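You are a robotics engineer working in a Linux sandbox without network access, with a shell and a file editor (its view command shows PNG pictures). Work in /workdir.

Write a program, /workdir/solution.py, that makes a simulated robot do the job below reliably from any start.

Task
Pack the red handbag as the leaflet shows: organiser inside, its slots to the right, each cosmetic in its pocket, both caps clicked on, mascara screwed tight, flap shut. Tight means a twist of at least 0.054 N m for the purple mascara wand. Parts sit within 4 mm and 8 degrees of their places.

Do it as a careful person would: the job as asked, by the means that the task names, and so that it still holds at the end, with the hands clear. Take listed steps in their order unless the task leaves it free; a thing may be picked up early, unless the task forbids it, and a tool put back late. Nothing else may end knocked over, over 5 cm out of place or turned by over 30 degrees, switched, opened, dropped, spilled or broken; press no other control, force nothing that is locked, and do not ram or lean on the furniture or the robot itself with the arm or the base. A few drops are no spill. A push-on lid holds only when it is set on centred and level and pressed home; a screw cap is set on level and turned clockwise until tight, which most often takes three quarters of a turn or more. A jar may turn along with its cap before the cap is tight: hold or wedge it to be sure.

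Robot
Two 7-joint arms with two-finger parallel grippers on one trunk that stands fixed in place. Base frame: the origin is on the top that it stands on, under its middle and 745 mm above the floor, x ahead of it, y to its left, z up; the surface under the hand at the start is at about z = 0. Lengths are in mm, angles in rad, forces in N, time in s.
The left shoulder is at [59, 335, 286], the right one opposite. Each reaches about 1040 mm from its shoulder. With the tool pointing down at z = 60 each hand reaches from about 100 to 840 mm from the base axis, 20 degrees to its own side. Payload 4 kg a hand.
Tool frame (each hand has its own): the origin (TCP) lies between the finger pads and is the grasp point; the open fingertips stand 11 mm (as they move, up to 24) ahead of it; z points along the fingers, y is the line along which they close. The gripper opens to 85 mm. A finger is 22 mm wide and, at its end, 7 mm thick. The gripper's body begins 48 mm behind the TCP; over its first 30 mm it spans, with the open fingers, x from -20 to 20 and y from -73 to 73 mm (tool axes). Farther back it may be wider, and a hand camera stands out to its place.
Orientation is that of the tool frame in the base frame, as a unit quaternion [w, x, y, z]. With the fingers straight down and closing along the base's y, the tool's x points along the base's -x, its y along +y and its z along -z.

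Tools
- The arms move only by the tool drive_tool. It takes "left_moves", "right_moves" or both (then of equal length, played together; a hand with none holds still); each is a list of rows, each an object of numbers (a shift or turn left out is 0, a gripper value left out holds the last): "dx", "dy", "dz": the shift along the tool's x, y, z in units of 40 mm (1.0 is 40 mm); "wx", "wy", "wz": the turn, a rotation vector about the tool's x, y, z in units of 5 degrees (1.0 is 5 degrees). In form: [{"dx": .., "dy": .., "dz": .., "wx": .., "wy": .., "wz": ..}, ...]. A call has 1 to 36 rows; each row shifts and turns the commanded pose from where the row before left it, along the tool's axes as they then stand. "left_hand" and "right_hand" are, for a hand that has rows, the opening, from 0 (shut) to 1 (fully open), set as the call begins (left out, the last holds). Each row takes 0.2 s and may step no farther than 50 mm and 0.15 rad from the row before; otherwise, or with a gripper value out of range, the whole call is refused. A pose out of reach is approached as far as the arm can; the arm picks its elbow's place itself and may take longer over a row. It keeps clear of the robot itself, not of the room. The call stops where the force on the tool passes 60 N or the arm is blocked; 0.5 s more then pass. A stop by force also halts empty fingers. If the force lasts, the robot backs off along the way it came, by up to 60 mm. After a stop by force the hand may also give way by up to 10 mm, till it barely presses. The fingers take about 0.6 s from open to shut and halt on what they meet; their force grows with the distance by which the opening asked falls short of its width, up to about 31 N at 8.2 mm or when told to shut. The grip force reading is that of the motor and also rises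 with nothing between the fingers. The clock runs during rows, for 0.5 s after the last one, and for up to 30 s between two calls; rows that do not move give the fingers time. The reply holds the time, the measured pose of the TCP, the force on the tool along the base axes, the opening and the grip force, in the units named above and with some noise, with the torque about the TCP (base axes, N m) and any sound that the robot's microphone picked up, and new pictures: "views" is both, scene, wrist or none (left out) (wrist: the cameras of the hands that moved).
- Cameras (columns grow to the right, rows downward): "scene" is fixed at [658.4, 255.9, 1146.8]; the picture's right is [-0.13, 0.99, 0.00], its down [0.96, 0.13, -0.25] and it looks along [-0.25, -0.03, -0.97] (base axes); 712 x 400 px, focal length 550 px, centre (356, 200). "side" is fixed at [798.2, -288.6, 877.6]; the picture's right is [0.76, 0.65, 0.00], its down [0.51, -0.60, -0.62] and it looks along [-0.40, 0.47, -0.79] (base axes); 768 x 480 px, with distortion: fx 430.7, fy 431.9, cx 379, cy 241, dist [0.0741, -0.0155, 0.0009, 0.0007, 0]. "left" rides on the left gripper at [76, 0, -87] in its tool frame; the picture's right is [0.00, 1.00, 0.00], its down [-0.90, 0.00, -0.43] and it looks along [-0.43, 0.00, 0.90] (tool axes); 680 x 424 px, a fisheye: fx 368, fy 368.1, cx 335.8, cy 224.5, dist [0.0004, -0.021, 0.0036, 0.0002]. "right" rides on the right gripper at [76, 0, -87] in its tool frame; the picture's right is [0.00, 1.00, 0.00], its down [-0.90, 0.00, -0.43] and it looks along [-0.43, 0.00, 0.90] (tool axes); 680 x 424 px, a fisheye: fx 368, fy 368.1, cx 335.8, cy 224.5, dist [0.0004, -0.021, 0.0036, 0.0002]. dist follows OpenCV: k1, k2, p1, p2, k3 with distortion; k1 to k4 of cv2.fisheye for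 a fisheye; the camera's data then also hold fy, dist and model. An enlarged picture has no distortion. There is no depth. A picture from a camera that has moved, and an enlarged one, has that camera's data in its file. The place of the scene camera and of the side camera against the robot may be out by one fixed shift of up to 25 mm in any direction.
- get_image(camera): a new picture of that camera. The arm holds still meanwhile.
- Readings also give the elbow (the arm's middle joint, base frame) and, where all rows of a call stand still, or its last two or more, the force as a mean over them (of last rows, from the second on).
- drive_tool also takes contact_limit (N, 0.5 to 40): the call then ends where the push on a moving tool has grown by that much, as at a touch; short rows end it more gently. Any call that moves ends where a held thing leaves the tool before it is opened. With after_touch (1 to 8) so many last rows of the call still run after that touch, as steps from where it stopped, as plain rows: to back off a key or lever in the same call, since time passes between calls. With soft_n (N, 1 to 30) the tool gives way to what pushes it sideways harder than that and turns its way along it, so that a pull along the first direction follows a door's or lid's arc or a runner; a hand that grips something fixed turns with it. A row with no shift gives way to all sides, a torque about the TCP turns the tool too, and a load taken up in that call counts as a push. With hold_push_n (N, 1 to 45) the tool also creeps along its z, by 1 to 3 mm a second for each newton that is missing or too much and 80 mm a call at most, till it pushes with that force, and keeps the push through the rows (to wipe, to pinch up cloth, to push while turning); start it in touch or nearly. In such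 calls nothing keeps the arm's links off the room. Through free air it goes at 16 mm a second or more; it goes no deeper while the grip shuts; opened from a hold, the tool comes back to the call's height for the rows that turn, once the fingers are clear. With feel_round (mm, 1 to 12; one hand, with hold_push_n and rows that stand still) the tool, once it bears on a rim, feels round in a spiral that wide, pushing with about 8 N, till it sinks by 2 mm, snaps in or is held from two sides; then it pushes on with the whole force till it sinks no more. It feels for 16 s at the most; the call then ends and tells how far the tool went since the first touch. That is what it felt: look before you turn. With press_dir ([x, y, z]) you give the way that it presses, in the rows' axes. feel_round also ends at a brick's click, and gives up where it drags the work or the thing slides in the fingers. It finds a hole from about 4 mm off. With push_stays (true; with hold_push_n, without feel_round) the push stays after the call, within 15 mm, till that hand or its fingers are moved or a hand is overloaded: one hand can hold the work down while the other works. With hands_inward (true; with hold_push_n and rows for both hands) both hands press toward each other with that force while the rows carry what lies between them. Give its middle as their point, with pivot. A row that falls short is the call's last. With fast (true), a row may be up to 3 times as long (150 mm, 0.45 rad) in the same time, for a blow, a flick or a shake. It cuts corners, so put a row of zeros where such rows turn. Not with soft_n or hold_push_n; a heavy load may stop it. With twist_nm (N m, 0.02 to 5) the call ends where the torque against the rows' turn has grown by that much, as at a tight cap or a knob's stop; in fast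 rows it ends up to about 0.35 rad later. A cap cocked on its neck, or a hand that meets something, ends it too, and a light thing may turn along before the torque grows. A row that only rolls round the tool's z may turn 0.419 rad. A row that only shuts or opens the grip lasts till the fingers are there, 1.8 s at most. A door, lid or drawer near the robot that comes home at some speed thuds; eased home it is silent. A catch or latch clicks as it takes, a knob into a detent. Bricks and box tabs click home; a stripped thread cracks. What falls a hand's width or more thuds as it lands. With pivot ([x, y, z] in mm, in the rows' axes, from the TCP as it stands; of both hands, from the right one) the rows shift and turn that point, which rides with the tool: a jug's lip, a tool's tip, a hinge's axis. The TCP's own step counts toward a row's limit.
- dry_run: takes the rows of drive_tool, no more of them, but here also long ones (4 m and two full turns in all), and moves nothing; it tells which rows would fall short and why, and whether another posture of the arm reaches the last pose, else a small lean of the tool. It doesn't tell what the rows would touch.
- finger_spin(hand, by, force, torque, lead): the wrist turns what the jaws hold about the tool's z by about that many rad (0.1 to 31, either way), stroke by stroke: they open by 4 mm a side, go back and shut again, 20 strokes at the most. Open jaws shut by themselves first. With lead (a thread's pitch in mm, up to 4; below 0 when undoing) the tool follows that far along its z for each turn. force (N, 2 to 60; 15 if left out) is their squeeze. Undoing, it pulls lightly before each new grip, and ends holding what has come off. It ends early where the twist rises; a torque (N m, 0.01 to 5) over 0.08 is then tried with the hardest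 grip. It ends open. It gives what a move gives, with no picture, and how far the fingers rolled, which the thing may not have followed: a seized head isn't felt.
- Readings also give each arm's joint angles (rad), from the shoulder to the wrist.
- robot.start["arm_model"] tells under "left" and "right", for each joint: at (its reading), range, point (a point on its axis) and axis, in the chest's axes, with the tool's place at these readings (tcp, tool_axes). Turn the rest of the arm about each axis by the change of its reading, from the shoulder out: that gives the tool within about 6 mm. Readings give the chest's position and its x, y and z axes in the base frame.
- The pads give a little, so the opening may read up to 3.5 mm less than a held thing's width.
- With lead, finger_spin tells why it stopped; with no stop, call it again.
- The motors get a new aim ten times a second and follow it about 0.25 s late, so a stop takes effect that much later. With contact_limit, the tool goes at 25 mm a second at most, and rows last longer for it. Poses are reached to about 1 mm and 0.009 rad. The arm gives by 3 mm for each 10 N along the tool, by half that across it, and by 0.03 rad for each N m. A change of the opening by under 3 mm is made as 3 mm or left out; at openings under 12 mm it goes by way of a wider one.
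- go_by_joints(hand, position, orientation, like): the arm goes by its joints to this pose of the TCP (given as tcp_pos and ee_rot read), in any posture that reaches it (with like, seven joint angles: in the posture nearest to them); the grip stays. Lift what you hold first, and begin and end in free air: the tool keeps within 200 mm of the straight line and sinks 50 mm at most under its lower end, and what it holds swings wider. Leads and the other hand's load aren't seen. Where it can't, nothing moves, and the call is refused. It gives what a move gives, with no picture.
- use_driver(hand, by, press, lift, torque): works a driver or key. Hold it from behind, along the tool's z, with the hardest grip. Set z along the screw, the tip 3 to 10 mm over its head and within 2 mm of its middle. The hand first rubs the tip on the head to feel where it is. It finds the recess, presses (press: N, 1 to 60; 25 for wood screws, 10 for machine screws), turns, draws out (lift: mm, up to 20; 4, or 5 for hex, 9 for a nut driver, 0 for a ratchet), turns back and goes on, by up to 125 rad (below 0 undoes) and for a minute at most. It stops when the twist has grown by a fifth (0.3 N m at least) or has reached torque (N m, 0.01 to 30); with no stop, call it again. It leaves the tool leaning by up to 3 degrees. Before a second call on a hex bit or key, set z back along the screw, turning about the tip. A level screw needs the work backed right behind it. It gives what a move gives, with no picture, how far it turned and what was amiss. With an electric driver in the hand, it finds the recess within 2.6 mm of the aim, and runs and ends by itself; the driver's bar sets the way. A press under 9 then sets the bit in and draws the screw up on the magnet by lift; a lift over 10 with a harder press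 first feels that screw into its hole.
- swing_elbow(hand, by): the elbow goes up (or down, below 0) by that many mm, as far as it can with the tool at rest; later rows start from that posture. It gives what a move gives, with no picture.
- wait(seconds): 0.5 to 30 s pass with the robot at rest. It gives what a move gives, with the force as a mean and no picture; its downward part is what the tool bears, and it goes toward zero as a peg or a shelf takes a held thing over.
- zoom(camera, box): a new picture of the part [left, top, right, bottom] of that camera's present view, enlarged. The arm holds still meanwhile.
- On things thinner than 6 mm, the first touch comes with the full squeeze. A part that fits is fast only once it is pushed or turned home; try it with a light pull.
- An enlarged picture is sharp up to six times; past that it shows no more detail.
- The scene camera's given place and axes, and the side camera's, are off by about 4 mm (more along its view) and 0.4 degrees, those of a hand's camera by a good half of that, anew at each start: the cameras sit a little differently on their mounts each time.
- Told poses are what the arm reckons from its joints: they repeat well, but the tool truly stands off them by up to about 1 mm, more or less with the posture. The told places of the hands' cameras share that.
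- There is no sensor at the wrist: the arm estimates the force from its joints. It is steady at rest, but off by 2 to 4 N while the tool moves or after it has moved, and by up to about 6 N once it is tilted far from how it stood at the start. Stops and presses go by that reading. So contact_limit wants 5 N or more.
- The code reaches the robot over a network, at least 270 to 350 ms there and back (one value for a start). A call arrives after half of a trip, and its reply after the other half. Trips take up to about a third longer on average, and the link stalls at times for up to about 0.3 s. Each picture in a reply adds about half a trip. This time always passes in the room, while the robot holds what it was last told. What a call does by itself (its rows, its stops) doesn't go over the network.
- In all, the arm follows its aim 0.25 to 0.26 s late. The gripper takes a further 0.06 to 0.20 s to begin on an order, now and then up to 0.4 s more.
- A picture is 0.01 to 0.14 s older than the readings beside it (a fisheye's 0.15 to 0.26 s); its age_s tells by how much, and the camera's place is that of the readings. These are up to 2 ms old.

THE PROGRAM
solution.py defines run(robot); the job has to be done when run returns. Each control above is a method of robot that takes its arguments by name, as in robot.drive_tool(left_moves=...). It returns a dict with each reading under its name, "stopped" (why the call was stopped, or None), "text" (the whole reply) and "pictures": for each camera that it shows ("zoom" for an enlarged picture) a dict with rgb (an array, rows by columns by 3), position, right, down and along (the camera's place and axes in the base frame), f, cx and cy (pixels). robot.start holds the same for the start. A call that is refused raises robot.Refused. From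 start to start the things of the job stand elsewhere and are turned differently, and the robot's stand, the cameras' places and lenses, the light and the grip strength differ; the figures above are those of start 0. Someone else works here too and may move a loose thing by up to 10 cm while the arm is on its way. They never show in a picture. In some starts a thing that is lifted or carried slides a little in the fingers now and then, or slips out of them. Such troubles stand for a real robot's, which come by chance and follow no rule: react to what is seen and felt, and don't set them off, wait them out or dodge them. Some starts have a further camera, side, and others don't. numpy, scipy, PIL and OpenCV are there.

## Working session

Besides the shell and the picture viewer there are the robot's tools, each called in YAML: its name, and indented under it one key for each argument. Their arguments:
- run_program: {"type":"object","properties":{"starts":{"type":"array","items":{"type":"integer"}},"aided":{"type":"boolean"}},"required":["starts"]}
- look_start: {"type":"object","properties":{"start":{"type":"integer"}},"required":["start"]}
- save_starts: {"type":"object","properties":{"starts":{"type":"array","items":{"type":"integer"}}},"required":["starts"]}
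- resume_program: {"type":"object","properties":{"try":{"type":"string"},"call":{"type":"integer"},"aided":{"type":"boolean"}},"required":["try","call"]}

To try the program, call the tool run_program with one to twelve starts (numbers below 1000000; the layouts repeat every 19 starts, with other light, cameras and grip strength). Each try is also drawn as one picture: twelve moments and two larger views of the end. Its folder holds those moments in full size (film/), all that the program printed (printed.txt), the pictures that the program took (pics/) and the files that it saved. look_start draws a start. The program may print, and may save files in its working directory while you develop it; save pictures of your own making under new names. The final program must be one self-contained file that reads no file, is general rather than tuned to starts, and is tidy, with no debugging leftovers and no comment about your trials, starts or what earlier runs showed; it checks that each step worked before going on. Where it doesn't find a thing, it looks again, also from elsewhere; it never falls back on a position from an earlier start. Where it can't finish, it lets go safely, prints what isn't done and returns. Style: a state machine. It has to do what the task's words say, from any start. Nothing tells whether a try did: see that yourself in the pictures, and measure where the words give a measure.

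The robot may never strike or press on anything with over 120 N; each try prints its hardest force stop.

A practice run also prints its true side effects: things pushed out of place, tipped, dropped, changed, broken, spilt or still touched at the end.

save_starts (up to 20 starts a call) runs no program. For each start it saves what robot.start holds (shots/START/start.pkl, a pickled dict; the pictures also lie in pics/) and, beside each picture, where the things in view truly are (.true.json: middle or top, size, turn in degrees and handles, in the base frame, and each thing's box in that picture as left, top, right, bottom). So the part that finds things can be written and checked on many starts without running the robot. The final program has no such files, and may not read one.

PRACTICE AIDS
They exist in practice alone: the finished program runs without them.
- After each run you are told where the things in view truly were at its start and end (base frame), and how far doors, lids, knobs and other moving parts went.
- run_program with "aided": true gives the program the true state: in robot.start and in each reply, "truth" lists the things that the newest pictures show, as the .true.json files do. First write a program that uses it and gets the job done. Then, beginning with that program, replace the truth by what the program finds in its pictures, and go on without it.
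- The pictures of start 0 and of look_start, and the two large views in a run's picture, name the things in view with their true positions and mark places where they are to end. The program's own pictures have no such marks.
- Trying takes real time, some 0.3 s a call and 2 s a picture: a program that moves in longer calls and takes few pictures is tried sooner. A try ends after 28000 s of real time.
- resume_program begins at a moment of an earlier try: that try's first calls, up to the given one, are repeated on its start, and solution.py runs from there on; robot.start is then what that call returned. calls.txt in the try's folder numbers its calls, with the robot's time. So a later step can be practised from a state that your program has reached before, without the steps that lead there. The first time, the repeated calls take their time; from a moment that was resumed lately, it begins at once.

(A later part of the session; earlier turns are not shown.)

```bash
cd /workdir; for r in 013 014 015 017 018 019 020 028; do echo "=== $r"; cut -c1-200 runs/${r}_start17/printed.txt | head -40; done; for r in 042_start70 043_start71 044_start48; do echo "=== $r"; cut -c1-200 runs/$r/printed.txt | head -40; done
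```

```text
=== 013
   wand [350.0, 222.0, 95.0] -91.0 0 [54.0, 137.0] tube -91.0 [350.0, 223.0, 66.0] rel 0.0 org [351.0, 287.0, 78.0] 89.0 j7 1.044
 #2 drive l 1 {'left_hand': 0.2823529411764706} [349.8, 223.6, 146.5] F [-0.6, -0.5, -0.1] M [0.08, 0.01, -0.02] op 23.5 0.0   t 213.2
 #3 drive l 12  [349.7, 223.9, 146.2] F [0.3, 1.3, 0.4] M [-0.18, -0.22, 0.16] op 23.5 0.0   t 216.4
 #4 drive l 2  [349.7, 223.9, 146.2] F [0.3, 1.4, 0.4] M [-0.18, -0.21, 0.16] op 23.5 0.1   t 217.6
 #5 drive l 1 {'left_hand': 0.0} [349.8, 224.0, 146.2] F [0.3, 1.4, 0.5] M [-0.18, -0.21, 0.16] op 16.0 21.5   t 218.9
   wand [350.0, 223.0, 95.0] -91.0 1 [54.0, 137.0] tube -91.0 [350.0, 223.0, 66.0] rel 0.0 org [351.0, 287.0, 78.0] 89.0 j7 -0.834
 #7 drive l 5 {'hold_push_n': 15} [351.4, 223.4, 145.6] F [-0.6, 1.1, 14.6] M [-0.13, -0.26, 0.16] op 16.0 22.1   t 221.2
 #8 drive l 5 {'hold_push_n': 15} [351.8, 222.7, 145.2] F [-0.7, 1.1, 16.4] M [0.05, 0.23, 0.02] op 16.0 22.4   t 223.1
   wand [352.0, 222.0, 95.0] -131.0 1 [53.0, 136.0] tube -92.0 [351.0, 222.0, 66.0] rel 39.0 org [352.0, 287.0, 78.0] 89.0 j7 -0.211
 #10 drive l 5 {'hold_push_n': 15} [351.8, 222.6, 144.9] F [0.3, 0.3, 14.9] M [-0.04, 0.03, 0.03] op 16.0 21.9   t 225.4
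   wand [352.0, 223.0, 94.0] -171.0 1 [53.0, 136.0] tube -93.0 [352.0, 223.0, 66.0] rel 78.0 org [352.0, 287.0, 78.0] 89.0 j7 0.415
 #12 drive l 5 {'hold_push_n': 15} [351.3, 222.3, 144.7] F [-1.1, 0.8, 14.2] M [0.13, -0.06, 0.25] op 15.5 21.9   t 228.0
   wand [352.0, 222.0, 94.0] 149.0 0 [53.0, 136.0] tube -94.0 [352.0, 223.0, 66.0] rel 117.0 org [352.0, 287.0, 78.0] 89.0 j7 1.023
 #14 drive l 5 {'hold_push_n': 15} [351.1, 222.3, 144.6] F [-1.3, 0.5, 15.1] M [0.17, 0.04, -0.02] op 15.5 21.7   t 230.3
   wand [352.0, 223.0, 94.0] 109.0 0 [53.0, 136.0] tube -94.0 [352.0, 223.0, 66.0] rel 157.0 org [352.0, 287.0, 78.0] 89.0 j7 1.613
 #16 drive l 5 {'hold_push_n': 15} [351.2, 222.5, 144.3] F [0.0, -1.2, 13.8] M [0.34, -0.15, 0.11] op 15.5 22.1   t 232.7
   wand [352.0, 223.0, 94.0] 69.0 1 [52.0, 136.0] tube -95.0 [352.0, 223.0, 66.0] rel 196.0 org [352.0, 287.0, 78.0] 89.0 j7 2.189
 #18 drive l 5 {'hold_push_n': 15} [351.2, 222.1, 143.6] F [-1.5, 0.4, 15.4] M [-0.06, -0.22, 0.26] op 15.5 21.5   t 235.0
   wand [352.0, 222.0, 94.0] 29.0 1 [52.0, 135.0] tube -96.0 [352.0, 223.0, 66.0] rel 235.0 org [352.0, 287.0, 78.0] 89.0 j7 2.726
 #20 drive l 1 {'left_hand': 0.2823529411764706} [351.0, 221.9, 143.1] F [-1.1, 0.4, 0.6] M [-0.08, -0.17, 0.33] op 23.5 0.0   t 237.4
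 #21 drive l 12  [349.9, 223.0, 138.7] F [-1.5, 0.2, 2.7] M [0.25, -0.4, 0.04] op 23.5 0.0   t 241.2
 #22 drive l 2  [349.5, 223.3, 138.7] F [-1.4, -0.1, 2.3] M [0.28, -0.41, 0.05] op 23.5 0.0   t 242.5
 #23 drive l 1 {'left_hand': 0.0} [349.5, 223.3, 138.8] F [-1.9, -0.1, 0.4] M [0.3, -0.45, 0.02] op 16.0 21.8   t 243.7
   wand [350.0, 223.0, 94.0] 29.0 0 [53.0, 136.0] tube -96.0 [350.0, 223.0, 66.0] rel 235.0 org [350.0, 287.0, 78.0] 89.0 j7 0.15
 #25 drive l 5 {'hold_push_n': 15} [350.4, 223.8, 138.2] F [-2.4, -0.7, 14.6] M [0.29, -0.17, 0.0] op 16.0 21.3   t 246.0
 #26 drive l 5 {'hold_push_n': 15} [350.4, 223.4, 137.9] F [-1.9, 2.1, 14.6] M [0.22, -0.01, 0.29] op 16.0 21.5   t 247.9
   wand [351.0, 223.0, 94.0] -11.0 1 [52.0, 135.0] tube -97.0 [350.0, 223.0, 66.0] rel 274.0 org [350.0, 287.0, 78.0] 90.0 j7 0.674
 #28 drive l 5 {'hold_push_n': 15} [350.6, 223.5, 137.6] F [-2.0, -0.4, 13.4] M [0.17, -0.07, 0.18] op 16.0 21.7   t 250.2
   wand [351.0, 222.0, 93.0] -51.0 1 [52.0, 135.0] tube -97.0 [351.0, 223.0, 66.0] rel 314.0 org [350.0, 287.0, 78.0] 90.0 j7 1.178
 #30 drive l 5 {'hold_push_n': 15} [350.3, 223.1, 137.3] F [0.0, 0.2, 15.0] M [0.24, 0.28, -0.04] op 16.0 21.6   t 252.6
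   wand [351.0, 222.0, 93.0] -91.0 1 [52.0, 135.0] tube -98.0 [351.0, 222.0, 66.0] rel 353.0 org [350.0, 287.0, 78.0] 90.0 j7 1.7
 #32 drive l 5 {'hold_push_n': 15} [350.8, 222.9, 137.1] F [-1.3, 0.2, 14.2] M [0.19, 0.22, 0.08] op 16.0 21.8   t 254.9
   wand [351.0, 222.0, 93.0] -131.0 0 [52.0, 135.0] tube -99.0 [351.0, 222.0, 66.0] rel 32.0 org [350.0, 287.0, 78.0] 90.0 j7 2.258
 #34 drive l 5 {'hold_push_n': 15} [350.8, 223.0, 136.8] F [-0.9, 0.3, 13.9] M [0.26, 0.3, 0.14] op 16.0 21.6   t 257.3
   wand [351.0, 222.0, 93.0] -171.0 0 [51.0, 135.0] tube -99.0 [351.0, 222.0, 66.0] rel 72.0 org [350.0, 287.0, 78.0] 90.0 j7 2.847
 #36 drive l 5 {'hold_push_n': 15} [351.0, 222.7, 136.4] F [-0.7, 0.1, 15.0] M [0.24, 0.36, 0.22] op 16.0 21.6   t 259.7
   wand [351.0, 222.0, 93.0] 149.0 0 [51.0, 134.0] tube -100.0 [351.0, 223.0, 66.0] rel 111.0 org [351.0, 287.0, 78.0] 90.0 j7 3.093
 #38 drive l 1 {'left_hand': 0.2823529411764706} [351.3, 222.4, 136.3] F [1.2, -0.2, -1.7] M [0.25, 0.24, 0.28] op 23.5 0.1   t 261.9
 #39 drive l 12  [348.8, 224.6, 129.8] F [0.6, 0.1, -1.0] M [0.13, -0.07, 0.13] op 23.5 0.1   t 266.6
 #40 drive l 2  [348.8, 224.5, 129.9] F [0.5, 0.1, -0.9] M [0.14, -0.08, 0.13] op 23.5 0.0   t 267.8
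=== 014
   wand [350.0, 222.0, 95.0] -91.0 0 [54.0, 137.0] tube -91.0 [350.0, 223.0, 66.0] rel 0.0 org [351.0, 287.0, 78.0] 89.0 j7 1.044
 #2 drive l 1 {'left_hand': 0.2823529411764706} [349.8, 223.6, 146.5] F [-0.7, -0.5, -0.1] M [0.09, 0.01, -0.02] op 23.5 0.0   t 213.2
 #3 drive l 13  [349.3, 223.4, 146.1] F [-0.2, 0.9, -1.6] M [0.07, -0.05, 0.06] op 23.5 0.0   t 216.8
 #4 drive l 2  [349.3, 223.4, 146.2] F [0.0, 0.7, -1.8] M [0.09, -0.04, 0.06] op 23.5 0.1   t 218.0
 #5 drive l 1 {'left_hand': 0.0} [349.3, 223.4, 146.2] F [-0.1, 0.7, -1.8] M [0.09, -0.03, 0.05] op 15.5 21.5   t 219.3
 #6 drive l 5 {'hold_push_n': 15} [351.7, 224.0, 145.4] F [-1.0, 0.0, 15.1] M [0.07, 0.0, 0.08] op 15.5 22.1   t 221.1
 #7 drive l 26 {'hold_push_n': 15, 'twist_nm': 0.07} [351.6, 223.8, 145.7] F [0.5, 0.2, 0.1] M [0.13, 0.1, 0.27] op 15.5 21.7 stopped in row 2 (left hand): the torque grew by the amount asked; the com
   wand [352.0, 223.0, 95.0] -99.0 0 [54.0, 137.0] tube -85.0 [352.0, 223.0, 66.0] rel 14.0 org [352.0, 287.0, 78.0] 89.0 j7 -1.216
 #9 drive l 3  [351.5, 223.6, 145.7] F [0.6, 0.3, 0.1] M [0.12, 0.08, 0.26] op 15.5 22.1   t 224.3
 #10 drive l 1 {'left_hand': 0.2823529411764706} [351.5, 223.6, 145.7] F [0.5, 0.1, -1.4] M [0.11, 0.07, 0.26] op 23.5 0.1   t 226.1
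 #11 drive l 13  [351.0, 223.9, 145.3] F [1.5, 0.2, 1.6] M [0.0, 0.12, 0.2] op 23.5 0.0  left hand out of reach, approached as far as the arm can: row 9 (row 9: joint 6, 7 at its end (1 is at the shou
 #12 drive l 2  [350.8, 224.1, 145.4] F [1.5, 0.2, 1.8] M [-0.01, 0.13, 0.2] op 23.5 0.2   t 230.4
 #13 drive l 1 {'left_hand': 0.0} [350.8, 224.1, 145.4] F [1.4, 0.3, 1.8] M [-0.01, 0.14, 0.21] op 15.5 21.8   t 231.7
 #14 drive l 5 {'hold_push_n': 15} [351.4, 223.8, 145.0] F [0.6, 1.1, 14.6] M [-0.04, 0.18, 0.21] op 15.5 21.5   t 233.5
 #15 drive l 26 {'hold_push_n': 15, 'twist_nm': 0.07} [352.4, 224.5, 142.9] F [0.2, 0.4, 13.8] M [0.36, 0.34, -0.01] op 15.5 22.4   t 242.1
   wand [353.0, 224.0, 94.0] 0.0 1 [52.0, 135.0] tube -91.0 [352.0, 224.0, 66.0] rel 269.0 org [352.0, 287.0, 78.0] 89.0 j7 0.747
 #17 drive l 3  [351.8, 224.1, 143.2] F [0.3, -0.2, 3.3] M [0.41, -0.05, 0.04] op 15.5 22.1   t 244.0
 #18 drive l 1 {'left_hand': 0.2823529411764706} [350.9, 223.6, 142.2] F [-0.7, -0.2, 0.6] M [0.43, -0.01, 0.04] op 23.5 0.2   t 245.3
 #19 drive l 13  [351.2, 223.4, 141.6] F [0.0, 0.1, -0.1] M [0.14, -0.21, 0.2] op 23.5 0.0   t 250.1
 #20 drive l 2  [351.3, 223.5, 141.6] F [0.5, 1.1, 0.1] M [-0.04, -0.18, 0.25] op 23.5 0.1   t 251.3
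 #21 drive l 1 {'left_hand': 0.0} [351.3, 223.5, 141.6] F [0.5, 1.1, 0.1] M [-0.04, -0.18, 0.24] op 16.0 21.7   t 252.6
 #22 drive l 5 {'hold_push_n': 15} [351.3, 223.7, 140.8] F [0.8, 0.6, 14.9] M [0.0, -0.02, 0.29] op 16.0 22.1   t 254.4
 #23 drive l 26 {'hold_push_n': 15, 'twist_nm': 0.07} [352.6, 224.1, 138.8] F [-0.1, 0.7, 14.7] M [0.29, 0.05, 0.15] op 16.0 21.7   t 262.1
   wand [353.0, 224.0, 93.0] 101.0 0 [51.0, 134.0] tube -95.0 [352.0, 224.0, 66.0] rel 164.0 org [352.0, 287.0, 78.0] 89.0 j7 0.768
 #25 drive l 3  [351.8, 224.2, 139.4] F [0.5, 0.0, 3.3] M [0.27, -0.23, 0.13] op 16.0 21.3   t 264.0
 #26 drive l 1 {'left_hand': 0.2823529411764706} [350.9, 223.6, 138.9] F [0.2, 0.0, 1.1] M [0.21, -0.08, 0.21] op 23.5 0.0   t 265.4
 #27 drive l 13  [350.9, 224.0, 138.5] F [-1.1, -1.1, -0.6] M [0.24, -0.21, -0.1] op 23.5 0.0   t 270.3
 #28 drive l 2  [350.9, 224.1, 138.5] F [-0.9, -1.2, -0.6] M [0.26, -0.17, -0.09] op 23.5 0.1   t 271.5
 #29 drive l 1 {'left_hand': 0.0} [350.9, 224.1, 138.4] F [-0.9, -1.2, -0.6] M [0.26, -0.18, -0.09] op 15.5 21.8   t 272.8
 #30 drive l 5 {'hold_push_n': 8} [351.4, 224.0, 138.2] F [-1.6, -1.2, 8.9] M [0.28, -0.1, -0.09] op 15.5 21.7   t 274.6
 #31 drive l 5 {'hold_push_n': 8, 'twist_nm': 0.07} [351.5, 224.0, 138.5] F [0.0, -0.5, -0.1] M [0.29, 0.04, 0.06] op 15.5 22.2 stopped in row 3 (left hand): the torque grew by the amount asked; the c
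   wand [352.0, 224.0, 93.0] 94.0 0 [51.0, 134.0] tube -91.0 [352.0, 224.0, 66.0] rel 175.0 org [352.0, 287.0, 78.0] 89.0 j7 -2.95
 #33 drive l 5 {'hold_push_n': 8, 'twist_nm': 0.07} [351.8, 224.2, 138.4] F [0.0, -0.9, 1.2] M [0.35, -0.19, 0.17] op 15.5 21.7 stopped in row 3 (left hand): the torque grew by the amount asked; the c
   wand [352.0, 224.0, 93.0] 87.0 0 [51.0, 134.0] tube -88.0 [352.0, 224.0, 66.0] rel 185.0 org [352.0, 287.0, 78.0] 89.0 j7 -2.838
 #35 drive l 5 {'hold_push_n': 8, 'twist_nm': 0.07} [351.8, 224.2, 138.4] F [-1.0, 0.6, 0.3] M [0.02, -0.03, 0.13] op 15.5 22.0 stopped in row 3 (left hand): the torque grew by the amount asked; the c
   wand [352.0, 224.0, 93.0] 81.0 0 [51.0, 134.0] tube -84.0 [352.0, 224.0, 66.0] rel 195.0 org [352.0, 287.0, 78.0] 89.0 j7 -2.754
 #37 drive l 5 {'hold_push_n': 8, 'twist_nm': 0.07} [352.6, 223.9, 138.1] F [-1.3, 0.7, 6.6] M [0.07, 0.12, 0.09] op 15.5 22.0   t 282.7
   wand [353.0, 224.0, 93.0] 51.0 0 [51.0, 134.0] tube -88.0 [352.0, 224.0, 66.0] rel 221.0 org [352.0, 287.0, 78.0] 89.0 j7 -2.292
 #39 drive l 5 {'hold_push_n': 8, 'twist_nm': 0.07} [352.8, 223.9, 138.2] F [-1.0, 0.9, 0.0] M [0.16, -0.02, 0.08] op 15.5 22.4 stopped in row 5 (left hand): the torque grew by the amount asked; the c
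   wand [353.0, 224.0, 93.0] 27.0 1 [51.0, 134.0] tube -83.0 [352.0, 224.0, 66.0] rel 250.0 org [352.0, 287.0, 78.0] 89.0 j7 -1.932
=== 015
   wand [350.0, 222.0, 95.0] -91.0 0 [54.0, 137.0] tube -91.0 [350.0, 223.0, 66.0] rel 0.0 org [351.0, 287.0, 78.0] 89.0 j7 1.044 tcp [349.8 223.7 146.6] F [-0.9, -0.4, 0.9]
   wand [351.0, 223.0, 94.0] 10.0 1 [52.0, 136.0] tube -96.0 [351.0, 223.0, 66.0] rel 254.0 org [352.0, 287.0, 78.0] 89.0 j7 2.601 tcp [350.6 222.3 144. ] F [-0.3, -1.3, 6.5]
   wand [350.0, 224.0, 93.0] 109.0 2 [51.0, 135.0] tube -104.0 [351.0, 224.0, 66.0] rel 147.0 org [352.0, 287.0, 78.0] 89.0 j7 3.075 tcp [349.9 223.7 143.2] F [1.2, 0.9, 7.6]
   wand [350.0, 223.0, 92.0] -150.0 1 [50.0, 134.0] tube -110.0 [350.0, 223.0, 66.0] rel 40.0 org [352.0, 287.0, 78.0] 89.0 j7 3.074 tcp [350.3 223.  143.3] F [-0.3, 1.9, 5.4]
   wand [351.0, 224.0, 91.0] -50.0 0 [49.0, 132.0] tube -117.0 [351.0, 224.0, 66.0] rel 293.0 org [352.0, 287.0, 78.0] 89.0 j7 3.077 tcp [350.3 224.2 143.1] F [-0.8, 1.2, 6.8]
   wand [350.0, 223.0, 91.0] 52.0 1 [49.0, 132.0] tube 35.0 [350.0, 223.0, 66.0] rel 343.0 org [352.0, 287.0, 78.0] 89.0 j7 3.077 tcp [350.2 223.4 143.3] F [-1.0, 1.5, 5.8]
   wand [350.0, 223.0, 91.0] -68.0 1 [49.0, 132.0] tube -85.0 [350.0, 223.0, 66.0] rel 343.0 org [351.0, 287.0, 78.0] 89.0 j7 1.169 tcp [350.  222.8 145.6] F [-1.1, 0.0, 1.8]
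   wand [351.0, 223.0, 91.0] 152.0 0 [49.0, 132.0] tube 135.0 [351.0, 223.0, 66.0] rel 343.0 org [353.0, 288.0, 78.0] 88.0 j7 3.068 tcp [349.7 223.5 145.3] F [1.1, 2.7, 1.9]
F 4 M [0.08, 0.06, 0.07, 0.14, -0.09, 0.13, 0.22, -0.05, 0.01, 0.25, 0.17, 0.0, 0.22] 0.09307692307692308
   wand [351.0, 223.0, 91.0] 152.0 0 [49.0, 132.0] tube 135.0 [351.0, 223.0, 66.0] rel 343.0 org [353.0, 288.0, 78.0] 88.0 j7 3.051 tcp [349.7 223.4 145.4] F [0.4, 0.9, -0.3]
   wand [351.0, 223.0, 91.0] 33.0 1 [49.0, 132.0] tube 16.0 [351.0, 223.0, 66.0] rel 343.0 org [353.0, 288.0, 78.0] 88.0 j7 1.124 tcp [350.7 223.6 145.2] F [0.5, 0.5, 8.9]
   wand [351.0, 223.0, 91.0] -104.0 1 [49.0, 132.0] tube -121.0 [351.0, 223.0, 66.0] rel 343.0 org [353.0, 288.0, 78.0] 88.0 j7 3.074 tcp [350.4 223.1 144.4] F [0.1, 0.6, 6.8]
F 8 M [0.15, 0.19, 0.12, 0.28, 0.29, 0.22, 0.23, 0.3, 0.31, 0.02, 0.13, -0.11, -0.05] 0.16
   wand [350.0, 223.0, 91.0] -104.0 0 [49.0, 132.0] tube -121.0 [350.0, 223.0, 66.0] rel 343.0 org [353.0, 288.0, 78.0] 88.0 j7 3.056 tcp [349.4 223.  144.6] F [0.2, -0.4, -0.1]
   wand [351.0, 223.0, 90.0] 137.0 1 [49.0, 132.0] tube 124.0 [351.0, 224.0, 66.0] rel 347.0 org [353.0, 288.0, 78.0] 88.0 j7 1.122 tcp [351.1 222.9 143.8] F [1.2, 0.2, 10.7]
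   wand [352.0, 223.0, 90.0] -2.0 1 [49.0, 132.0] tube -16.0 [352.0, 223.0, 66.0] rel 346.0 org [353.0, 288.0, 78.0] 88.0 j7 3.077 tcp [350.8 223.4 142.9] F [0.2, 0.7, 11.9]
F 12 M [0.11, 0.03, 0.19, -0.06, 0.09, 0.14, 0.01, 0.13, 0.0, 0.24, 0.18, 0.25, 0.17] 0.11384615384615385
   wand [351.0, 224.0, 91.0] -2.0 1 [49.0, 132.0] tube -15.0 [351.0, 224.0, 66.0] rel 347.0 org [353.0, 288.0, 78.0] 88.0 j7 3.063 tcp [349.8 224.4 143.5] F [0.3, -1.2, 0.0]
   wand [352.0, 222.0, 90.0] -114.0 2 [48.0, 132.0] tube -123.0 [352.0, 223.0, 66.0] rel 351.0 org [353.0, 287.0, 78.0] 88.0 j7 1.152 tcp [351.1 223.3 141.7] F [-1.3, 0.0, 14.7]
   wand [350.0, 223.0, 90.0] 108.0 2 [49.0, 132.0] tube 99.0 [351.0, 223.0, 66.0] rel 351.0 org [353.0, 287.0, 78.0] 88.0 j7 3.079 tcp [351. 223. 141.] F [0.8, 0.2, 13.0]
F 16 M [0.1, 0.07, 0.0, 0.19, 0.12, -0.11, 0.07, 0.09, 0.1, 0.05, 0.06, -0.03, 0.08] 0.06076923076923076
   wand [349.0, 223.0, 91.0] 108.0 2 [49.0, 133.0] tube 98.0 [350.0, 223.0, 66.0] rel 350.0 org [353.0, 287.0, 78.0] 88.0 j7 3.082 tcp [349.5 223.7 141.5] F [2.6, -1.2, 1.8]
   wand [352.0, 222.0, 90.0] 17.0 1 [49.0, 132.0] tube 11.0 [352.0, 223.0, 66.0] rel 354.0 org [353.0, 287.0, 78.0] 88.0 j7 1.286 tcp [351.2 222.9 136. ] F [-0.8, 1.0, 17.9]
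   wand [352.0, 222.0, 90.0] -117.0 0 [49.0, 132.0] tube -118.0 [352.0, 222.0, 66.0] rel 359.0 org [353.0, 287.0, 78.0] 88.0 j7 3.067 tcp [351.7 222.2 134.2] F [0.2, 0.4, 17.1]
F 20 M [0.26, 0.14, 0.11, 0.22, 0.19, 0.12, 0.17, 0.29, 0.18, -0.04, 0.05, 0.0, 0.17] 0.14307692307692307
   wand [351.0, 222.0, 91.0] -117.0 0 [49.0, 132.0] tube -118.0 [351.0, 222.0, 66.0] rel 359.0 org [353.0, 287.0, 78.0] 88.0 j7 3.079 tcp [350.6 223.  134.6] F [-0.1, 0.1, 3.7]
   wand [350.0, 223.0, 91.0] -117.0 0 [49.0, 132.0] tube -118.0 [350.0, 223.0, 66.0] rel 359.0 org [353.0, 287.0, 78.0] 88.0 j7 1.147 tcp [349.2 223.2 145.1] F [0.9, -0.4, 0.3]
   wand [350.0, 223.0, 91.0] -117.0 0 [49.0, 132.0] tube -118.0 [350.0, 223.0, 66.0] rel 359.0 org [353.0, 287.0, 78.0] 88.0 j7 3.06 tcp [349.8 223.5 145.1] F [-0.4, -0.2, 0.1]
F 0 M [-0.04, 0.04, 0.13, 0.1, 0.18, 0.1, 0.11, 0.02, 0.12, 0.03, -0.09, 0.18, 0.31] 0.09153846153846155
   wand [350.0, 223.0, 91.0] -117.0 0 [49.0, 132.0] tube -118.0 [350.0, 223.0, 66.0] rel 359.0 org [353.0, 287.0, 78.0] 88.0 j7 3.061 tcp [349.6 223.3 146. ] F [-0.2, 0.0, -0.5]
< truncated lines 114-140 >
...374.8
   wand [520.0, 150.0, 255.0] -158.0 0 [214.0, 297.0] tube 145.0 [520.0, 150.0, 230.0] rel 303.0 ML [0.22, -0.11, 0.18] MR [0.38, 0.09, 0.63] 
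 #26 drive l 2  [519.9, 150.2, 305.1] F [-0.4, 0.8, -1.0] M [-0.01, -0.25, 0.03] op 15.5 21.5   t 376.5
 #27 drive l 2  [519.9, 150.2, 305.2] F [-0.4, 0.7, -1.0] M [-0.01, -0.25, 0.02] op 15.5 22.6   t 377.7
   wand [520.0, 150.0, 255.0] -163.0 0 [214.0, 297.0] tube 145.0 [520.0, 150.0, 230.0] rel 308.0 ML [-0.01, -0.25, 0.02] MR [0.4, 0.09, 0.63] 
 #29 drive l 2  [519.9, 150.3, 305.1] F [-0.3, -0.9, -0.3] M [0.25, -0.12, -0.09] op 15.5 21.7   t 379.5
 #30 drive l 2  [519.9, 150.2, 305.1] F [-0.2, -0.8, -0.2] M [0.25, -0.13, -0.09] op 15.5 21.7   t 380.7
   wand [520.0, 150.0, 255.0] -168.0 0 [214.0, 297.0] tube 145.0 [520.0, 150.0, 230.0] rel 313.0 ML [0.25, -0.13, -0.09] MR [0.4, 0.09, 0.62] 
 #32 drive l 2  [519.9, 150.2, 305.1] F [0.0, -0.3, 0.3] M [0.16, -0.04, 0.05] op 15.5 21.9   t 382.4
 #33 drive l 2  [519.8, 150.1, 305.1] F [-0.1, -0.2, 0.4] M [0.15, -0.06, 0.04] op 15.5 21.8   t 383.7
   wand [520.0, 150.0, 255.0] -173.0 0 [214.0, 297.0] tube 145.0 [520.0, 150.0, 230.0] rel 318.0 ML [0.15, -0.06, 0.04] MR [0.42, 0.08, 0.65] 
 #35 drive l 2  [519.8, 150.1, 305.1] F [0.1, 1.2, 0.2] M [-0.01, 0.02, 0.02] op 15.5 21.7   t 385.3
 #36 drive l 2  [519.8, 150.1, 305.1] F [0.1, 1.1, 0.3] M [0.0, 0.03, 0.01] op 15.5 21.6   t 386.6
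   wand [520.0, 150.0, 255.0] -178.0 0 [214.0, 297.0] tube 145.0 [520.0, 150.0, 230.0] rel 323.0 ML [0.0, 0.03, 0.01] MR [0.42, 0.08, 0.64] 
 #38 drive l 2  [519.9, 150.2, 305.0] F [0.2, 1.0, -0.5] M [0.12, 0.05, -0.1] op 15.5 22.1   t 388.3
 #39 drive l 2  [519.8, 150.1, 305.1] F [0.2, 1.1, -0.4] M [0.13, 0.05, -0.11] op 15.5 22.0   t 389.5
=== 018
   wand [350.0, 223.0, 91.0] 52.0 0 [49.0, 132.0] tube 35.0 [350.0, 223.0, 66.0] 0 rel 343.0 org [351.0, 287.0, 78.0] 89.0 0 tcp [349.2 223.1 143.5] F [1.0, 0.2, -0.2] M [0.17, 0.08, 0.16] 
   wand [350.0, 222.0, 91.0] 52.0 0 [49.0, 132.0] tube 35.0 [350.0, 222.0, 66.0] 0 rel 343.0 org [351.0, 287.0, 78.0] 89.0 0 tcp [350.4 223.1 146.1] F [-0.4, -0.9, -1.0] M [0.25, -0.01, 0.0] 
   wand [351.0, 223.0, 90.0] 52.0 1 [49.0, 132.0] tube 35.0 [350.0, 223.0, 66.0] 1 rel 343.0 org [351.0, 287.0, 78.0] 89.0 0 tcp [351.4 225.1 145.4] F [-0.8, -1.9, 9.8] M [0.32, -0.08, 0.04] 
   wand [351.0, 224.0, 90.0] 32.0 1 [49.0, 132.0] tube 15.0 [351.0, 224.0, 66.0] 1 rel 343.0 org [351.0, 287.0, 78.0] 89.0 0 tcp [351.8 224.8 145.3] F [-1.3, 0.0, 10.6] M [0.38, -0.14, 0.07] 
   wand [351.0, 224.0, 90.0] 12.0 1 [49.0, 132.0] tube -4.0 [350.0, 224.0, 66.0] 1 rel 344.0 org [351.0, 287.0, 78.0] 89.0 0 tcp [351.7 225.5 145.2] F [0.2, 0.2, 11.5] M [0.22, 0.04, 0.08] 
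   wand [350.0, 224.0, 90.0] 12.0 1 [49.0, 132.0] tube -4.0 [350.0, 224.0, 66.0] 1 rel 344.0 org [351.0, 287.0, 78.0] 89.0 0 tcp [351.4 225.6 145.2] F [0.4, -0.4, 9.3] M [0.17, 0.0, 0.07] 
   wand [350.0, 224.0, 90.0] -8.0 1 [49.0, 132.0] tube -23.0 [350.0, 224.0, 66.0] 1 rel 345.0 org [351.0, 287.0, 78.0] 89.0 0 tcp [351.1 225.4 145.1] F [0.0, -1.3, 7.6] M [-0.13, 0.13, 0.24] 
   wand [351.0, 225.0, 90.0] -28.0 2 [49.0, 132.0] tube -42.0 [350.0, 224.0, 66.0] 2 rel 346.0 org [351.0, 287.0, 78.0] 89.0 0 tcp [351.8 225.2 145. ] F [0.2, -1.7, 10.8] M [-0.09, 0.28, 0.09] 
   wand [351.0, 225.0, 90.0] -28.0 2 [49.0, 132.0] tube -42.0 [350.0, 224.0, 66.0] 2 rel 346.0 org [351.0, 287.0, 78.0] 89.0 0 tcp [351.6 225.9 145. ] F [0.3, -2.7, 9.8] M [-0.02, 0.31, 0.05] 
   wand [351.0, 225.0, 91.0] -47.0 2 [49.0, 132.0] tube -62.0 [350.0, 224.0, 66.0] 2 rel 345.0 org [351.0, 287.0, 78.0] 89.0 0 tcp [351.4 226.4 144.9] F [0.1, -0.1, 8.1] M [0.01, 0.24, 0.12] 
   wand [351.0, 225.0, 91.0] -67.0 2 [49.0, 132.0] tube -82.0 [350.0, 225.0, 66.0] 2 rel 345.0 org [351.0, 287.0, 78.0] 89.0 0 tcp [351.3 226.2 144.8] F [-0.3, -0.1, 6.8] M [-0.06, 0.27, 0.23] 
   wand [351.0, 226.0, 90.0] -67.0 2 [49.0, 132.0] tube -82.0 [350.0, 225.0, 66.0] 2 rel 345.0 org [352.0, 288.0, 78.0] 89.0 0 tcp [351.1 226.8 144.7] F [-1.4, -1.3, 9.6] M [0.01, 0.07, 0.2] 
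   wand [351.0, 226.0, 90.0] -88.0 3 [48.0, 132.0] tube -102.0 [350.0, 225.0, 66.0] 3 rel 346.0 org [352.0, 288.0, 78.0] 89.0 0 tcp [351.4 227.  144.6] F [-0.6, 0.9, 13.6] M [-0.03, 0.03, 0.1] 
   wand [351.0, 226.0, 91.0] -107.0 3 [49.0, 133.0] tube -121.0 [351.0, 225.0, 66.0] 3 rel 346.0 org [352.0, 288.0, 78.0] 89.0 0 tcp [351.6 227.  144.7] F [-0.6, -0.4, 10.2] M [0.03, -0.08, 0.18] 
   wand [351.0, 223.0, 90.0] -107.0 1 [49.0, 132.0] tube -121.0 [351.0, 223.0, 66.0] 1 rel 346.0 org [352.0, 288.0, 78.0] 89.0 0 tcp [351.3 222.9 144.4] F [-0.1, 2.8, 11.1] M [0.01, 0.19, 0.11] 
   wand [349.0, 223.0, 91.0] -107.0 0 [49.0, 132.0] tube -121.0 [349.0, 223.0, 66.0] 0 rel 346.0 org [351.0, 288.0, 78.0] 89.0 0 tcp [350.4 223.1 145.3] F [0.9, 1.3, -0.8] M [0.1, 0.09, 0.08] 
=== 019
   wand [350.0, 223.0, 91.0] 52.0 0 [49.0, 132.0] tube 35.0 [350.0, 223.0, 66.0] 0 rel 343.0 org [351.0, 287.0, 78.0] 89.0 0 tcp [349.2 223.1 143.5] F [1.0, 0.2, -0.2] M [0.17, 0.08, 0.16] 
   wand [350.0, 222.0, 91.0] 52.0 0 [49.0, 132.0] tube 35.0 [350.0, 222.0, 66.0] 0 rel 343.0 org [351.0, 287.0, 78.0] 89.0 0 tcp [350.4 223.1 146.1] F [-0.4, -0.9, -1.0] M [0.25, -0.01, 0.0] 
   wand [351.0, 226.0, 90.0] 51.0 3 [49.0, 132.0] tube 34.0 [350.0, 224.0, 66.0] 3 rel 343.0 org [351.0, 287.0, 78.0] 89.0 0 tcp [351.7 228.5 145.2] F [0.0, -3.0, 10.4] M [0.2, 0.03, 0.04] 
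   wand [350.0, 225.0, 91.0] 32.0 3 [49.0, 133.0] tube 18.0 [350.0, 224.0, 66.0] 3 rel 346.0 org [351.0, 287.0, 78.0] 89.0 0 tcp [351.3 228.4 145.2] F [0.0, -1.7, 7.9] M [0.42, -0.15, 0.08] 
   wand [351.0, 226.0, 90.0] 12.0 3 [48.0, 132.0] tube -2.0 [350.0, 224.0, 66.0] 3 rel 346.0 org [351.0, 287.0, 78.0] 89.0 0 tcp [351.7 228.4 144.9] F [0.4, -1.0, 12.0] M [0.08, 0.04, 0.09] 
   wand [350.0, 227.0, 90.0] 12.0 3 [48.0, 133.0] tube -2.0 [350.0, 225.0, 66.0] 3 rel 346.0 org [351.0, 288.0, 78.0] 89.0 0 tcp [351.6 229.3 145.2] F [-0.7, -2.7, 9.9] M [0.08, -0.07, 0.1] 
   wand [350.0, 226.0, 91.0] -8.0 3 [49.0, 133.0] tube -22.0 [350.0, 225.0, 66.0] 3 rel 346.0 org [351.0, 288.0, 78.0] 89.0 0 tcp [351.5 229.  145.1] F [0.3, -1.2, 10.4] M [-0.21, 0.03, 0.22] 
   wand [350.0, 227.0, 91.0] -28.0 3 [49.0, 133.0] tube -41.0 [349.0, 226.0, 66.0] 3 rel 347.0 org [351.0, 288.0, 78.0] 89.0 0 tcp [350.7 229.4 144.9] F [0.7, -2.1, 10.0] M [-0.05, 0.34, 0.1] 
   wand [350.0, 227.0, 91.0] -28.0 4 [49.0, 133.0] tube -41.0 [350.0, 226.0, 66.0] 4 rel 347.0 org [351.0, 289.0, 78.0] 89.0 0 tcp [351.5 229.9 144.8] F [0.5, -3.3, 9.9] M [-0.18, 0.44, 0.09] 
   wand [350.0, 228.0, 91.0] -48.0 5 [49.0, 133.0] tube -61.0 [349.0, 226.0, 66.0] 5 rel 347.0 org [351.0, 289.0, 78.0] 89.0 0 tcp [350.4 230.9 144.7] F [0.6, -1.7, 7.4] M [-0.02, 0.2, 0.17] 
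   wand [350.0, 228.0, 91.0] -68.0 5 [48.0, 133.0] tube -81.0 [350.0, 226.0, 66.0] 5 rel 347.0 org [351.0, 289.0, 78.0] 89.0 0 tcp [350.9 230.7 144.5] F [0.0, -0.2, 6.3] M [-0.15, 0.31, 0.26] 
   wand [351.0, 229.0, 91.0] -68.0 5 [48.0, 133.0] tube -81.0 [350.0, 227.0, 66.0] 5 rel 347.0 org [351.0, 289.0, 78.0] 89.0 0 tcp [351.3 231.7 144.3] F [-0.8, -2.1, 11.8] M [-0.05, 0.35, 0.26] 
   wand [351.0, 229.0, 91.0] -87.0 5 [48.0, 133.0] tube -95.0 [350.0, 227.0, 66.0] 5 rel 352.0 org [351.0, 289.0, 78.0] 89.0 0 tcp [351.1 232.2 144.1] F [-1.0, -1.9, 11.3] M [-0.01, -0.08, 0.09] 
   wand [351.0, 229.0, 91.0] -107.0 5 [48.0, 133.0] tube -114.0 [350.0, 227.0, 66.0] 5 rel 353.0 org [351.0, 289.0, 78.0] 89.0 0 tcp [351.7 232.1 143.9] F [-0.5, -0.8, 10.3] M [0.02, -0.23, 0.21] 
   wand [351.0, 230.0, 91.0] -107.0 6 [48.0, 133.0] tube -114.0 [350.0, 227.0, 66.0] 6 rel 353.0 org [351.0, 290.0, 78.0] 89.0 0 tcp [352.2 232.7 143.9] F [0.1, -3.1, 9.7] M [0.01, -0.12, 0.16] 
   wand [352.0, 230.0, 91.0] -127.0 6 [49.0, 133.0] tube -133.0 [350.0, 228.0, 66.0] 6 rel 354.0 org [351.0, 291.0, 78.0] 89.0 0 tcp [352.1 233.2 143.9] F [1.7, -3.9, 9.7] M [0.17, -0.14, 0.26] 
   wand [351.0, 230.0, 91.0] -146.0 5 [48.0, 133.0] tube -153.0 [350.0, 228.0, 66.0] 5 rel 353.0 org [351.0, 291.0, 78.0] 89.0 0 tcp [351.5 233.3 143.6] F [0.7, -3.2, 8.4] M [0.22, -0.33, 0.21] 
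   wand [351.0, 224.0, 91.0] -147.0 3 [49.0, 133.0] tube -153.0 [350.0, 224.0, 66.0] 3 rel 354.0 org [351.0, 289.0, 78.0] 89.0 0 tcp [351.9 223.8 142.9] F [0.3, 5.6, 10.5] M [-0.14, -0.01, 0.17] 
   wand [348.0, 223.0, 91.0] -147.0 0 [49.0, 132.0] tube -153.0 [348.0, 223.0, 66.0] 0 rel 354.0 org [350.0, 288.0, 78.0] 88.0 0 tcp [350.4 223.  143.3] F [0.3, 0.1, 0.4] M [0.3, 0.0, 0.25] 
=== 020
   wand [350.0, 223.0, 91.0] 52.0 0 [49.0, 132.0] tube 35.0 [350.0, 223.0, 66.0] 0 rel 343.0 org [351.0, 287.0, 78.0] 89.0 0 tcp [349.2 223.1 143.5] F [1.0, 0.2, -0.2] M [0.17, 0.08, 0.16] 
   wand [350.0, 223.0, 91.0] 52.0 0 [49.0, 132.0] tube 35.0 [350.0, 223.0, 66.0] 0 rel 343.0 org [351.0, 287.0, 78.0] 89.0 0 tcp [348.9 223.6 159.3] F [0.6, 0.2, 0.6] M [0.31, -0.01, 0.21] 
   wand [351.0, 223.0, 90.0] 52.0 1 [49.0, 132.0] tube 35.0 [350.0, 223.0, 66.0] 1 rel 343.0 org [351.0, 287.0, 78.0] 89.0 0 tcp [350.7 223.7 155.5] F [-1.2, -1.0, 15.6] M [0.29, 0.06, 0.11] 
   wand [351.0, 223.0, 90.0] 30.0 0 [49.0, 132.0] tube 17.0 [351.0, 223.0, 66.0] 0 rel 347.0 org [351.0, 287.0, 78.0] 89.0 0 tcp [351.  224.2 155.5] F [-0.6, 0.0, 13.4] M [0.28, 0.07, 0.12] 
   wand [351.0, 223.0, 90.0] 8.0 1 [49.0, 132.0] tube -1.0 [351.0, 223.0, 66.0] 1 rel 351.0 org [352.0, 287.0, 78.0] 89.0 0 tcp [351.2 223.8 155.4] F [-2.3, 0.5, 15.9] M [0.16, 0.04, 0.02] 
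   wand [352.0, 223.0, 90.0] 8.0 1 [49.0, 132.0] tube -1.0 [351.0, 223.0, 65.0] 1 rel 351.0 org [352.0, 287.0, 78.0] 89.0 0 tcp [351.4 223.7 155.1] F [-2.3, 1.1, 21.2] M [0.09, 0.17, 0.06] 
   wand [352.0, 223.0, 90.0] -14.0 0 [49.0, 132.0] tube -16.0 [352.0, 223.0, 65.0] 0 rel 358.0 org [352.0, 287.0, 78.0] 89.0 0 tcp [351.8 223.7 155. ] F [-2.0, 1.5, 22.9] M [0.14, 0.07, 0.07] 
   wand [352.0, 223.0, 90.0] -36.0 1 [49.0, 132.0] tube -37.0 [352.0, 223.0, 66.0] 1 rel 359.0 org [352.0, 287.0, 78.0] 89.0 0 tcp [351.8 223.9 155. ] F [-1.3, 1.4, 18.6] M [0.26, -0.01, -0.02] 
   wand [352.0, 222.0, 90.0] -36.0 1 [48.0, 132.0] tube -37.0 [352.0, 222.0, 65.0] 1 rel 359.0 org [352.0, 287.0, 78.0] 89.0 0 tcp [352.1 223.8 155. ] F [-1.4, 1.5, 24.2] M [0.25, 0.03, -0.02] 
   wand [352.0, 222.0, 90.0] -58.0 1 [48.0, 132.0] tube -58.0 [352.0, 222.0, 65.0] 1 rel 0.0 org [352.0, 287.0, 78.0] 89.0 0 tcp [352.4 223.8 154.9] F [-0.5, 0.0, 26.0] M [0.23, -0.01, -0.01] 
   wand [352.0, 222.0, 90.0] -80.0 1 [48.0, 132.0] tube -80.0 [352.0, 222.0, 65.0] 1 rel 0.0 org [352.0, 287.0, 78.0] 89.0 0 tcp [352.5 223.2 154.8] F [-0.6, 0.3, 24.0] M [0.3, 0.05, 0.2] 
   wand [353.0, 222.0, 90.0] -80.0 1 [48.0, 132.0] tube -80.0 [352.0, 222.0, 65.0] 1 rel 0.0 org [352.0, 286.0, 78.0] 89.0 0 tcp [353.4 223.1 154.7] F [-1.5, 0.4, 29.6] M [0.3, 0.06, 0.19] 
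   wand [353.0, 222.0, 90.0] -102.0 1 [48.0, 132.0] tube -102.0 [352.0, 222.0, 65.0] 1 rel 0.0 org [352.0, 286.0, 78.0] 89.0 0 tcp [353.  222.6 154.7] F [-1.3, 1.0, 29.0] M [0.26, 0.09, 0.36] 
   wand [353.0, 222.0, 90.0] -124.0 1 [48.0, 132.0] tube -124.0 [352.0, 222.0, 65.0] 1 rel 0.0 org [352.0, 286.0, 78.0] 89.0 0 tcp [353.6 222.7 154.6] F [-1.4, 0.1, 30.3] M [0.17, 0.17, 0.15] 
   wand [353.0, 222.0, 90.0] -124.0 1 [48.0, 132.0] tube -124.0 [353.0, 222.0, 65.0] 1 rel 0.0 org [353.0, 286.0, 78.0] 89.0 0 tcp [353.5 222.  154.6] F [-1.3, 0.5, 34.7] M [0.15, 0.11, 0.11] 
   wand [353.0, 222.0, 90.0] -146.0 1 [48.0, 131.0] tube -146.0 [353.0, 223.0, 65.0] 1 rel 0.0 org [353.0, 286.0, 78.0] 89.0 0 tcp [353.2 222.1 154.6] F [-1.2, -0.2, 32.9] M [0.28, 0.37, -0.04] 
   wand [353.0, 222.0, 90.0] -168.0 1 [48.0, 132.0] tube -168.0 [353.0, 223.0, 65.0] 1 rel 0.0 org [353.0, 286.0, 78.0] 89.0 0 tcp [353.1 222.3 154.6] F [-2.1, -0.9, 34.3] M [0.54, 0.29, 0.03] 
   wand [353.0, 223.0, 91.0] -167.0 0 [49.0, 132.0] tube -167.0 [353.0, 223.0, 66.0] 0 rel 0.0 org [353.0, 286.0, 78.0] 89.0 0 tcp [349.7 223.4 165.8] F [0.3, 0.7, -2.0] M [0.12, -0.12, -0.07] 
=== 028
rel 36 wand -50.0 [49.0, 132.0] tube -14.0
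-1.299999999999983 -1.5999999999999943 [0.35, 0.33, 0.06]
32.0 rel 36 wand 138.0 [49.0, 132.0] tube 174.0
-1.1999999999999886 -1.6999999999999886 [0.46, 0.22, 0.03]
40.0 rel 36 wand -33.0 [49.0, 132.0] tube 3.0
=== 042_start70
rel 70 wand -82.0 [49.0, 132.0] tube -12.0
0 0.06 m [-0.14, 0.13, 0.29] [0.06, 0.01, 0.27] turned 2.01 None z 169.9
    rel 70 wand -82.0 [49.0, 132.0] tube -12.0
32 0.06 m [-0.25, 0.12, 0.24] [-0.19, 0.04, 0.13] turned 0.01 stopped in row 2 (left hand): the torque grew by the amount asked; the commanded pose is now the measured one z 156.2
    rel 70 wand -84.0 [49.0, 132.0] tube -14.0
32 0.09 m [-0.08, 0.03, 0.28] [-0.07, 0.2, 0.38] turned 0.03 stopped in row 2 (left hand): the torque grew by the amount asked; the commanded pose is now the measured one z 155.9
    rel 70 wand -88.0 [49.0, 132.0] tube -18.0
32 0.13 m [-0.05, 0.06, 0.29] [-0.01, 0.16, 0.19] turned 0.10 stopped in row 3 (left hand): the torque grew by the amount asked; the commanded pose is now the measured one z 156.1
    rel 69 wand -96.0 [49.0, 132.0] tube -27.0
32 0.2 m [-0.08, 0.09, 0.26] [0.11, -0.06, 0.24] turned 0.09 stopped in row 3 (left hand): the torque grew by the amount asked; the commanded pose is now the measured one z 156.0
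    rel 70 wand -103.0 [49.0, 132.0] tube -33.0
45 None m [-0.1, 0.26, 0.19] [-0.02, 0.31, 0.22] turned 1.99 None z 155.2
    rel 70 wand 143.0 [49.0, 132.0] tube -147.0
45 None m [-0.17, 0.05, 0.17] [0.25, -0.05, 0.18] turned 1.99 None z 154.9
    rel 69 wand 29.0 [49.0, 132.0] tube 98.0
=== 043_start71
rel 355 wand -150.0 [49.0, 132.0] tube -155.0
8 0.06 touch 156.7 turned 2.00 False z 156.1 rel 355 wand 96.0 [49.0, 132.0] tube 91.0
32 0.06 touch 156.7 turned 0.20 True z 156.4 rel 7 wand 83.0 [49.0, 132.0] tube 90.0
32 0.1 touch 156.7 turned 0.05 True z 156.6 rel 13 wand 77.0 [49.0, 132.0] tube 90.0
32 0.15 touch 156.7 turned 0.59 True z 156.5 rel 14 wand 39.0 [49.0, 132.0] tube 53.0
32 0.25 touch 156.9 turned 1.99 False z 155.8 rel 13 wand -75.0 [49.0, 132.0] tube -62.0
32 0.4 touch 156.7 turned 1.99 False z 155.5 rel 14 wand 170.0 [49.0, 132.0] tube -176.0
32 None touch 156.7 turned 2.00 False z 155.5 rel 13 wand 56.0 [49.0, 132.0] tube 69.0
=== 044_start48
rel 341 wand 168.0 [49.0, 132.0] tube 149.0
8 0.06 touch 153.6 turned 0.04 True z 153.7 rel 340 wand 165.0 [49.0, 132.0] tube 145.0
32 0.06 touch 153.8 turned 0.09 True z 153.4 rel 350 wand 157.0 [49.0, 132.0] tube 147.0
32 0.1 touch 153.7 turned 0.23 True z 153.5 rel 0 wand 143.0 [49.0, 132.0] tube 143.0
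32 0.15 touch 153.8 turned 0.28 True z 153.4 rel 0 wand 125.0 [49.0, 132.0] tube 125.0
32 0.25 touch 153.6 turned 2.00 False z 152.7 rel 0 wand 16.0 [49.0, 132.0] tube 16.0
32 0.4 touch 153.7 turned 2.00 False z 152.8 rel 0 wand -96.0 [49.0, 132.0] tube -96.0
32 None touch 153.5 turned 1.99 False z 152.3 rel 0 wand 150.0 [49.0, 132.0] tube 150.0
```

```bash
cd /workdir; grep -h "rel " runs/046_*/log.txt | cut -c1-200 | head -80; cat dev/dv.py
```

```text
    REL rel 12 wand -175.0 [49.0, 132.0] tube -163.0 -> rel 13 wand 116.0 [49.0, 132.0] tube 129.0
    REL rel 13 wand 172.0 [49.0, 132.0] tube -175.0 -> rel 12 wand 104.0 [49.0, 132.0] tube 116.0
    REL rel 39 wand 53.0 [49.0, 132.0] tube 92.0 -> rel 39 wand -15.0 [49.0, 132.0] tube 24.0
    REL rel 39 wand 57.0 [49.0, 132.0] tube 96.0 -> rel 38 wand -11.0 [49.0, 132.0] tube 27.0
    REL rel 11 wand -180.0 [49.0, 132.0] tube -169.0 -> rel 11 wand 112.0 [49.0, 132.0] tube 123.0
    REL rel 40 wand -178.0 [49.0, 132.0] tube -138.0 -> rel 39 wand 114.0 [49.0, 132.0] tube 153.0
    REL rel 37 wand -175.0 [49.0, 132.0] tube -138.0 -> rel 37 wand 117.0 [49.0, 132.0] tube 154.0
    REL rel 38 wand 171.0 [49.0, 132.0] tube -151.0 -> rel 37 wand 103.0 [49.0, 132.0] tube 140.0
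    REL rel 37 wand 55.0 [49.0, 132.0] tube 92.0 -> rel 37 wand -12.0 [49.0, 132.0] tube 25.0
    REL rel 16 wand 48.0 [49.0, 132.0] tube 64.0 -> rel 15 wand -20.0 [49.0, 132.0] tube -5.0
    REL rel 13 wand -166.0 [49.0, 132.0] tube -153.0 -> rel 13 wand 126.0 [49.0, 132.0] tube 139.0
"""dev helpers: wraps robot to log calls"""
import sys,pickle,numpy as np,glob,os
np.set_printoptions(precision=2,suppress=True,linewidth=220)
def extra(r):
    keep=[l for l in r['text'].split('\n') if not l.startswith(('t:','left_','right_','chest','left joints','right joints','stops so far'))]
    return ' | '.join(keep)
def log(*a):
    with open('log.txt','a') as f: print(*a,file=f)
class Log:
    def __init__(s,robot,verbose=True):
        s.r=robot; s.start=dict(robot.start); s.Refused=robot.Refused; s.n=0; s.k=0; s.truth={}; s.v=verbose
        if 'arm_model' not in s.start: s.start['arm_model']=pickle.load(open('/workdir/shots/0/start.pkl','rb'))['arm_model']
        s.upd(robot.start); s.last=robot.start
    def upd(s,r):
        for t in r.get('truth') or []: s.truth[t['name']]=t
    def __getattr__(s,name):
        def f(**k):
            r=getattr(s.r,name)(**k); s.n+=1; s.upd(r)
            if 'left_tcp_pos' in r: s.last=r
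            if name in('zoom','get_image'):
                pic=dict(list(r['pictures'].values())[0]); pic['cam']=k['camera']; pic['truth']=r.get('truth'); pic['reading']={a:v for a,v in s.last.items() if a not in('pictures','truth','text')}
                import cv2
                pic['png']=cv2.imencode('.png',pic.pop('rgb'))[1]
                pickle.dump(pic,open('shot%03d.pkl'%s.k,'wb'))
                if s.v: log(' #%d shot %d'%(s.n,s.k),k['camera'],extra(r)[-80:] if 'heard' in r['text'] else '')
                s.k+=1
            elif s.v and name!='dry_run':
                h=k.get('hand') or ('right' if 'right_moves' in k else 'left')
                o={a:(round(v,2) if isinstance(v,float) else v) for a,v in k.items() if not a.endswith('_moves') and a not in('position','orientation','like','hand')}
                log(' #%d'%s.n,name[:5],h[0],len(k.get(h+'_moves',[])),o or '',r[h+'_tcp_pos'],'F',r[h+'_contact_force'],'op',r[h+'_opening'],'E',[round(v) for v in r[h+'_elbow']],r['stopped'] or '',extra(r),'t',r['t'])
            return r
        return f
def source(*parts):
    return '\n\n'.join(open(f).read() for f in sorted(glob.glob('/workdir/src/*.py')) if not parts or f.split('/')[-1][0] in parts)
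def folder(run,start=None): return glob.glob('/workdir/runs/%03d_start%s'%(run,'*' if start is None else start))[0]
def load(run,i,start=None):
    import cv2
    p=pickle.load(open(folder(run,start)+'/shot%03d.pkl'%i,'rb'))
    if 'png' in p: p['rgb']=cv2.imdecode(p.pop('png'),1)
    return p
def overlay(view,groups,s=1.0,gain=1.3):
    import cv2
    im=np.clip(255*(view.picture['rgb'][...,::-1]/255.)**(1/gain),0,255).astype(np.uint8)
    im=cv2.resize(im,None,fx=s,fy=s,interpolation=cv2.INTER_CUBIC if s>=1 else cv2.INTER_AREA)
    for g in groups:
        px=(view.project(g[0])+.5)*s-.5
        for (x,y),v in zip(px,g[4]):
            if abs(x)<5000 and abs(y)<5000 and v: cv2.circle(im,(int(x*16),int(y*16)),14,(0,255,0),-1,cv2.LINE_AA,4)
    return im
def sheet(ims,cols,out='/workdir/my/a.png'):
    import cv2
    h=max(i.shape[0] for i in ims); w=max(i.shape[1] for i in ims)
    I=[cv2.copyMakeBorder(i,0,h-i.shape[0],0,w-i.shape[1],0) for i in ims]
    while len(I)%cols: I.append(I[0]*0)
    cv2.imwrite(out,np.vstack([np.hstack(I[k:k+cols]) for k in range(0,len(I),cols)]))
```

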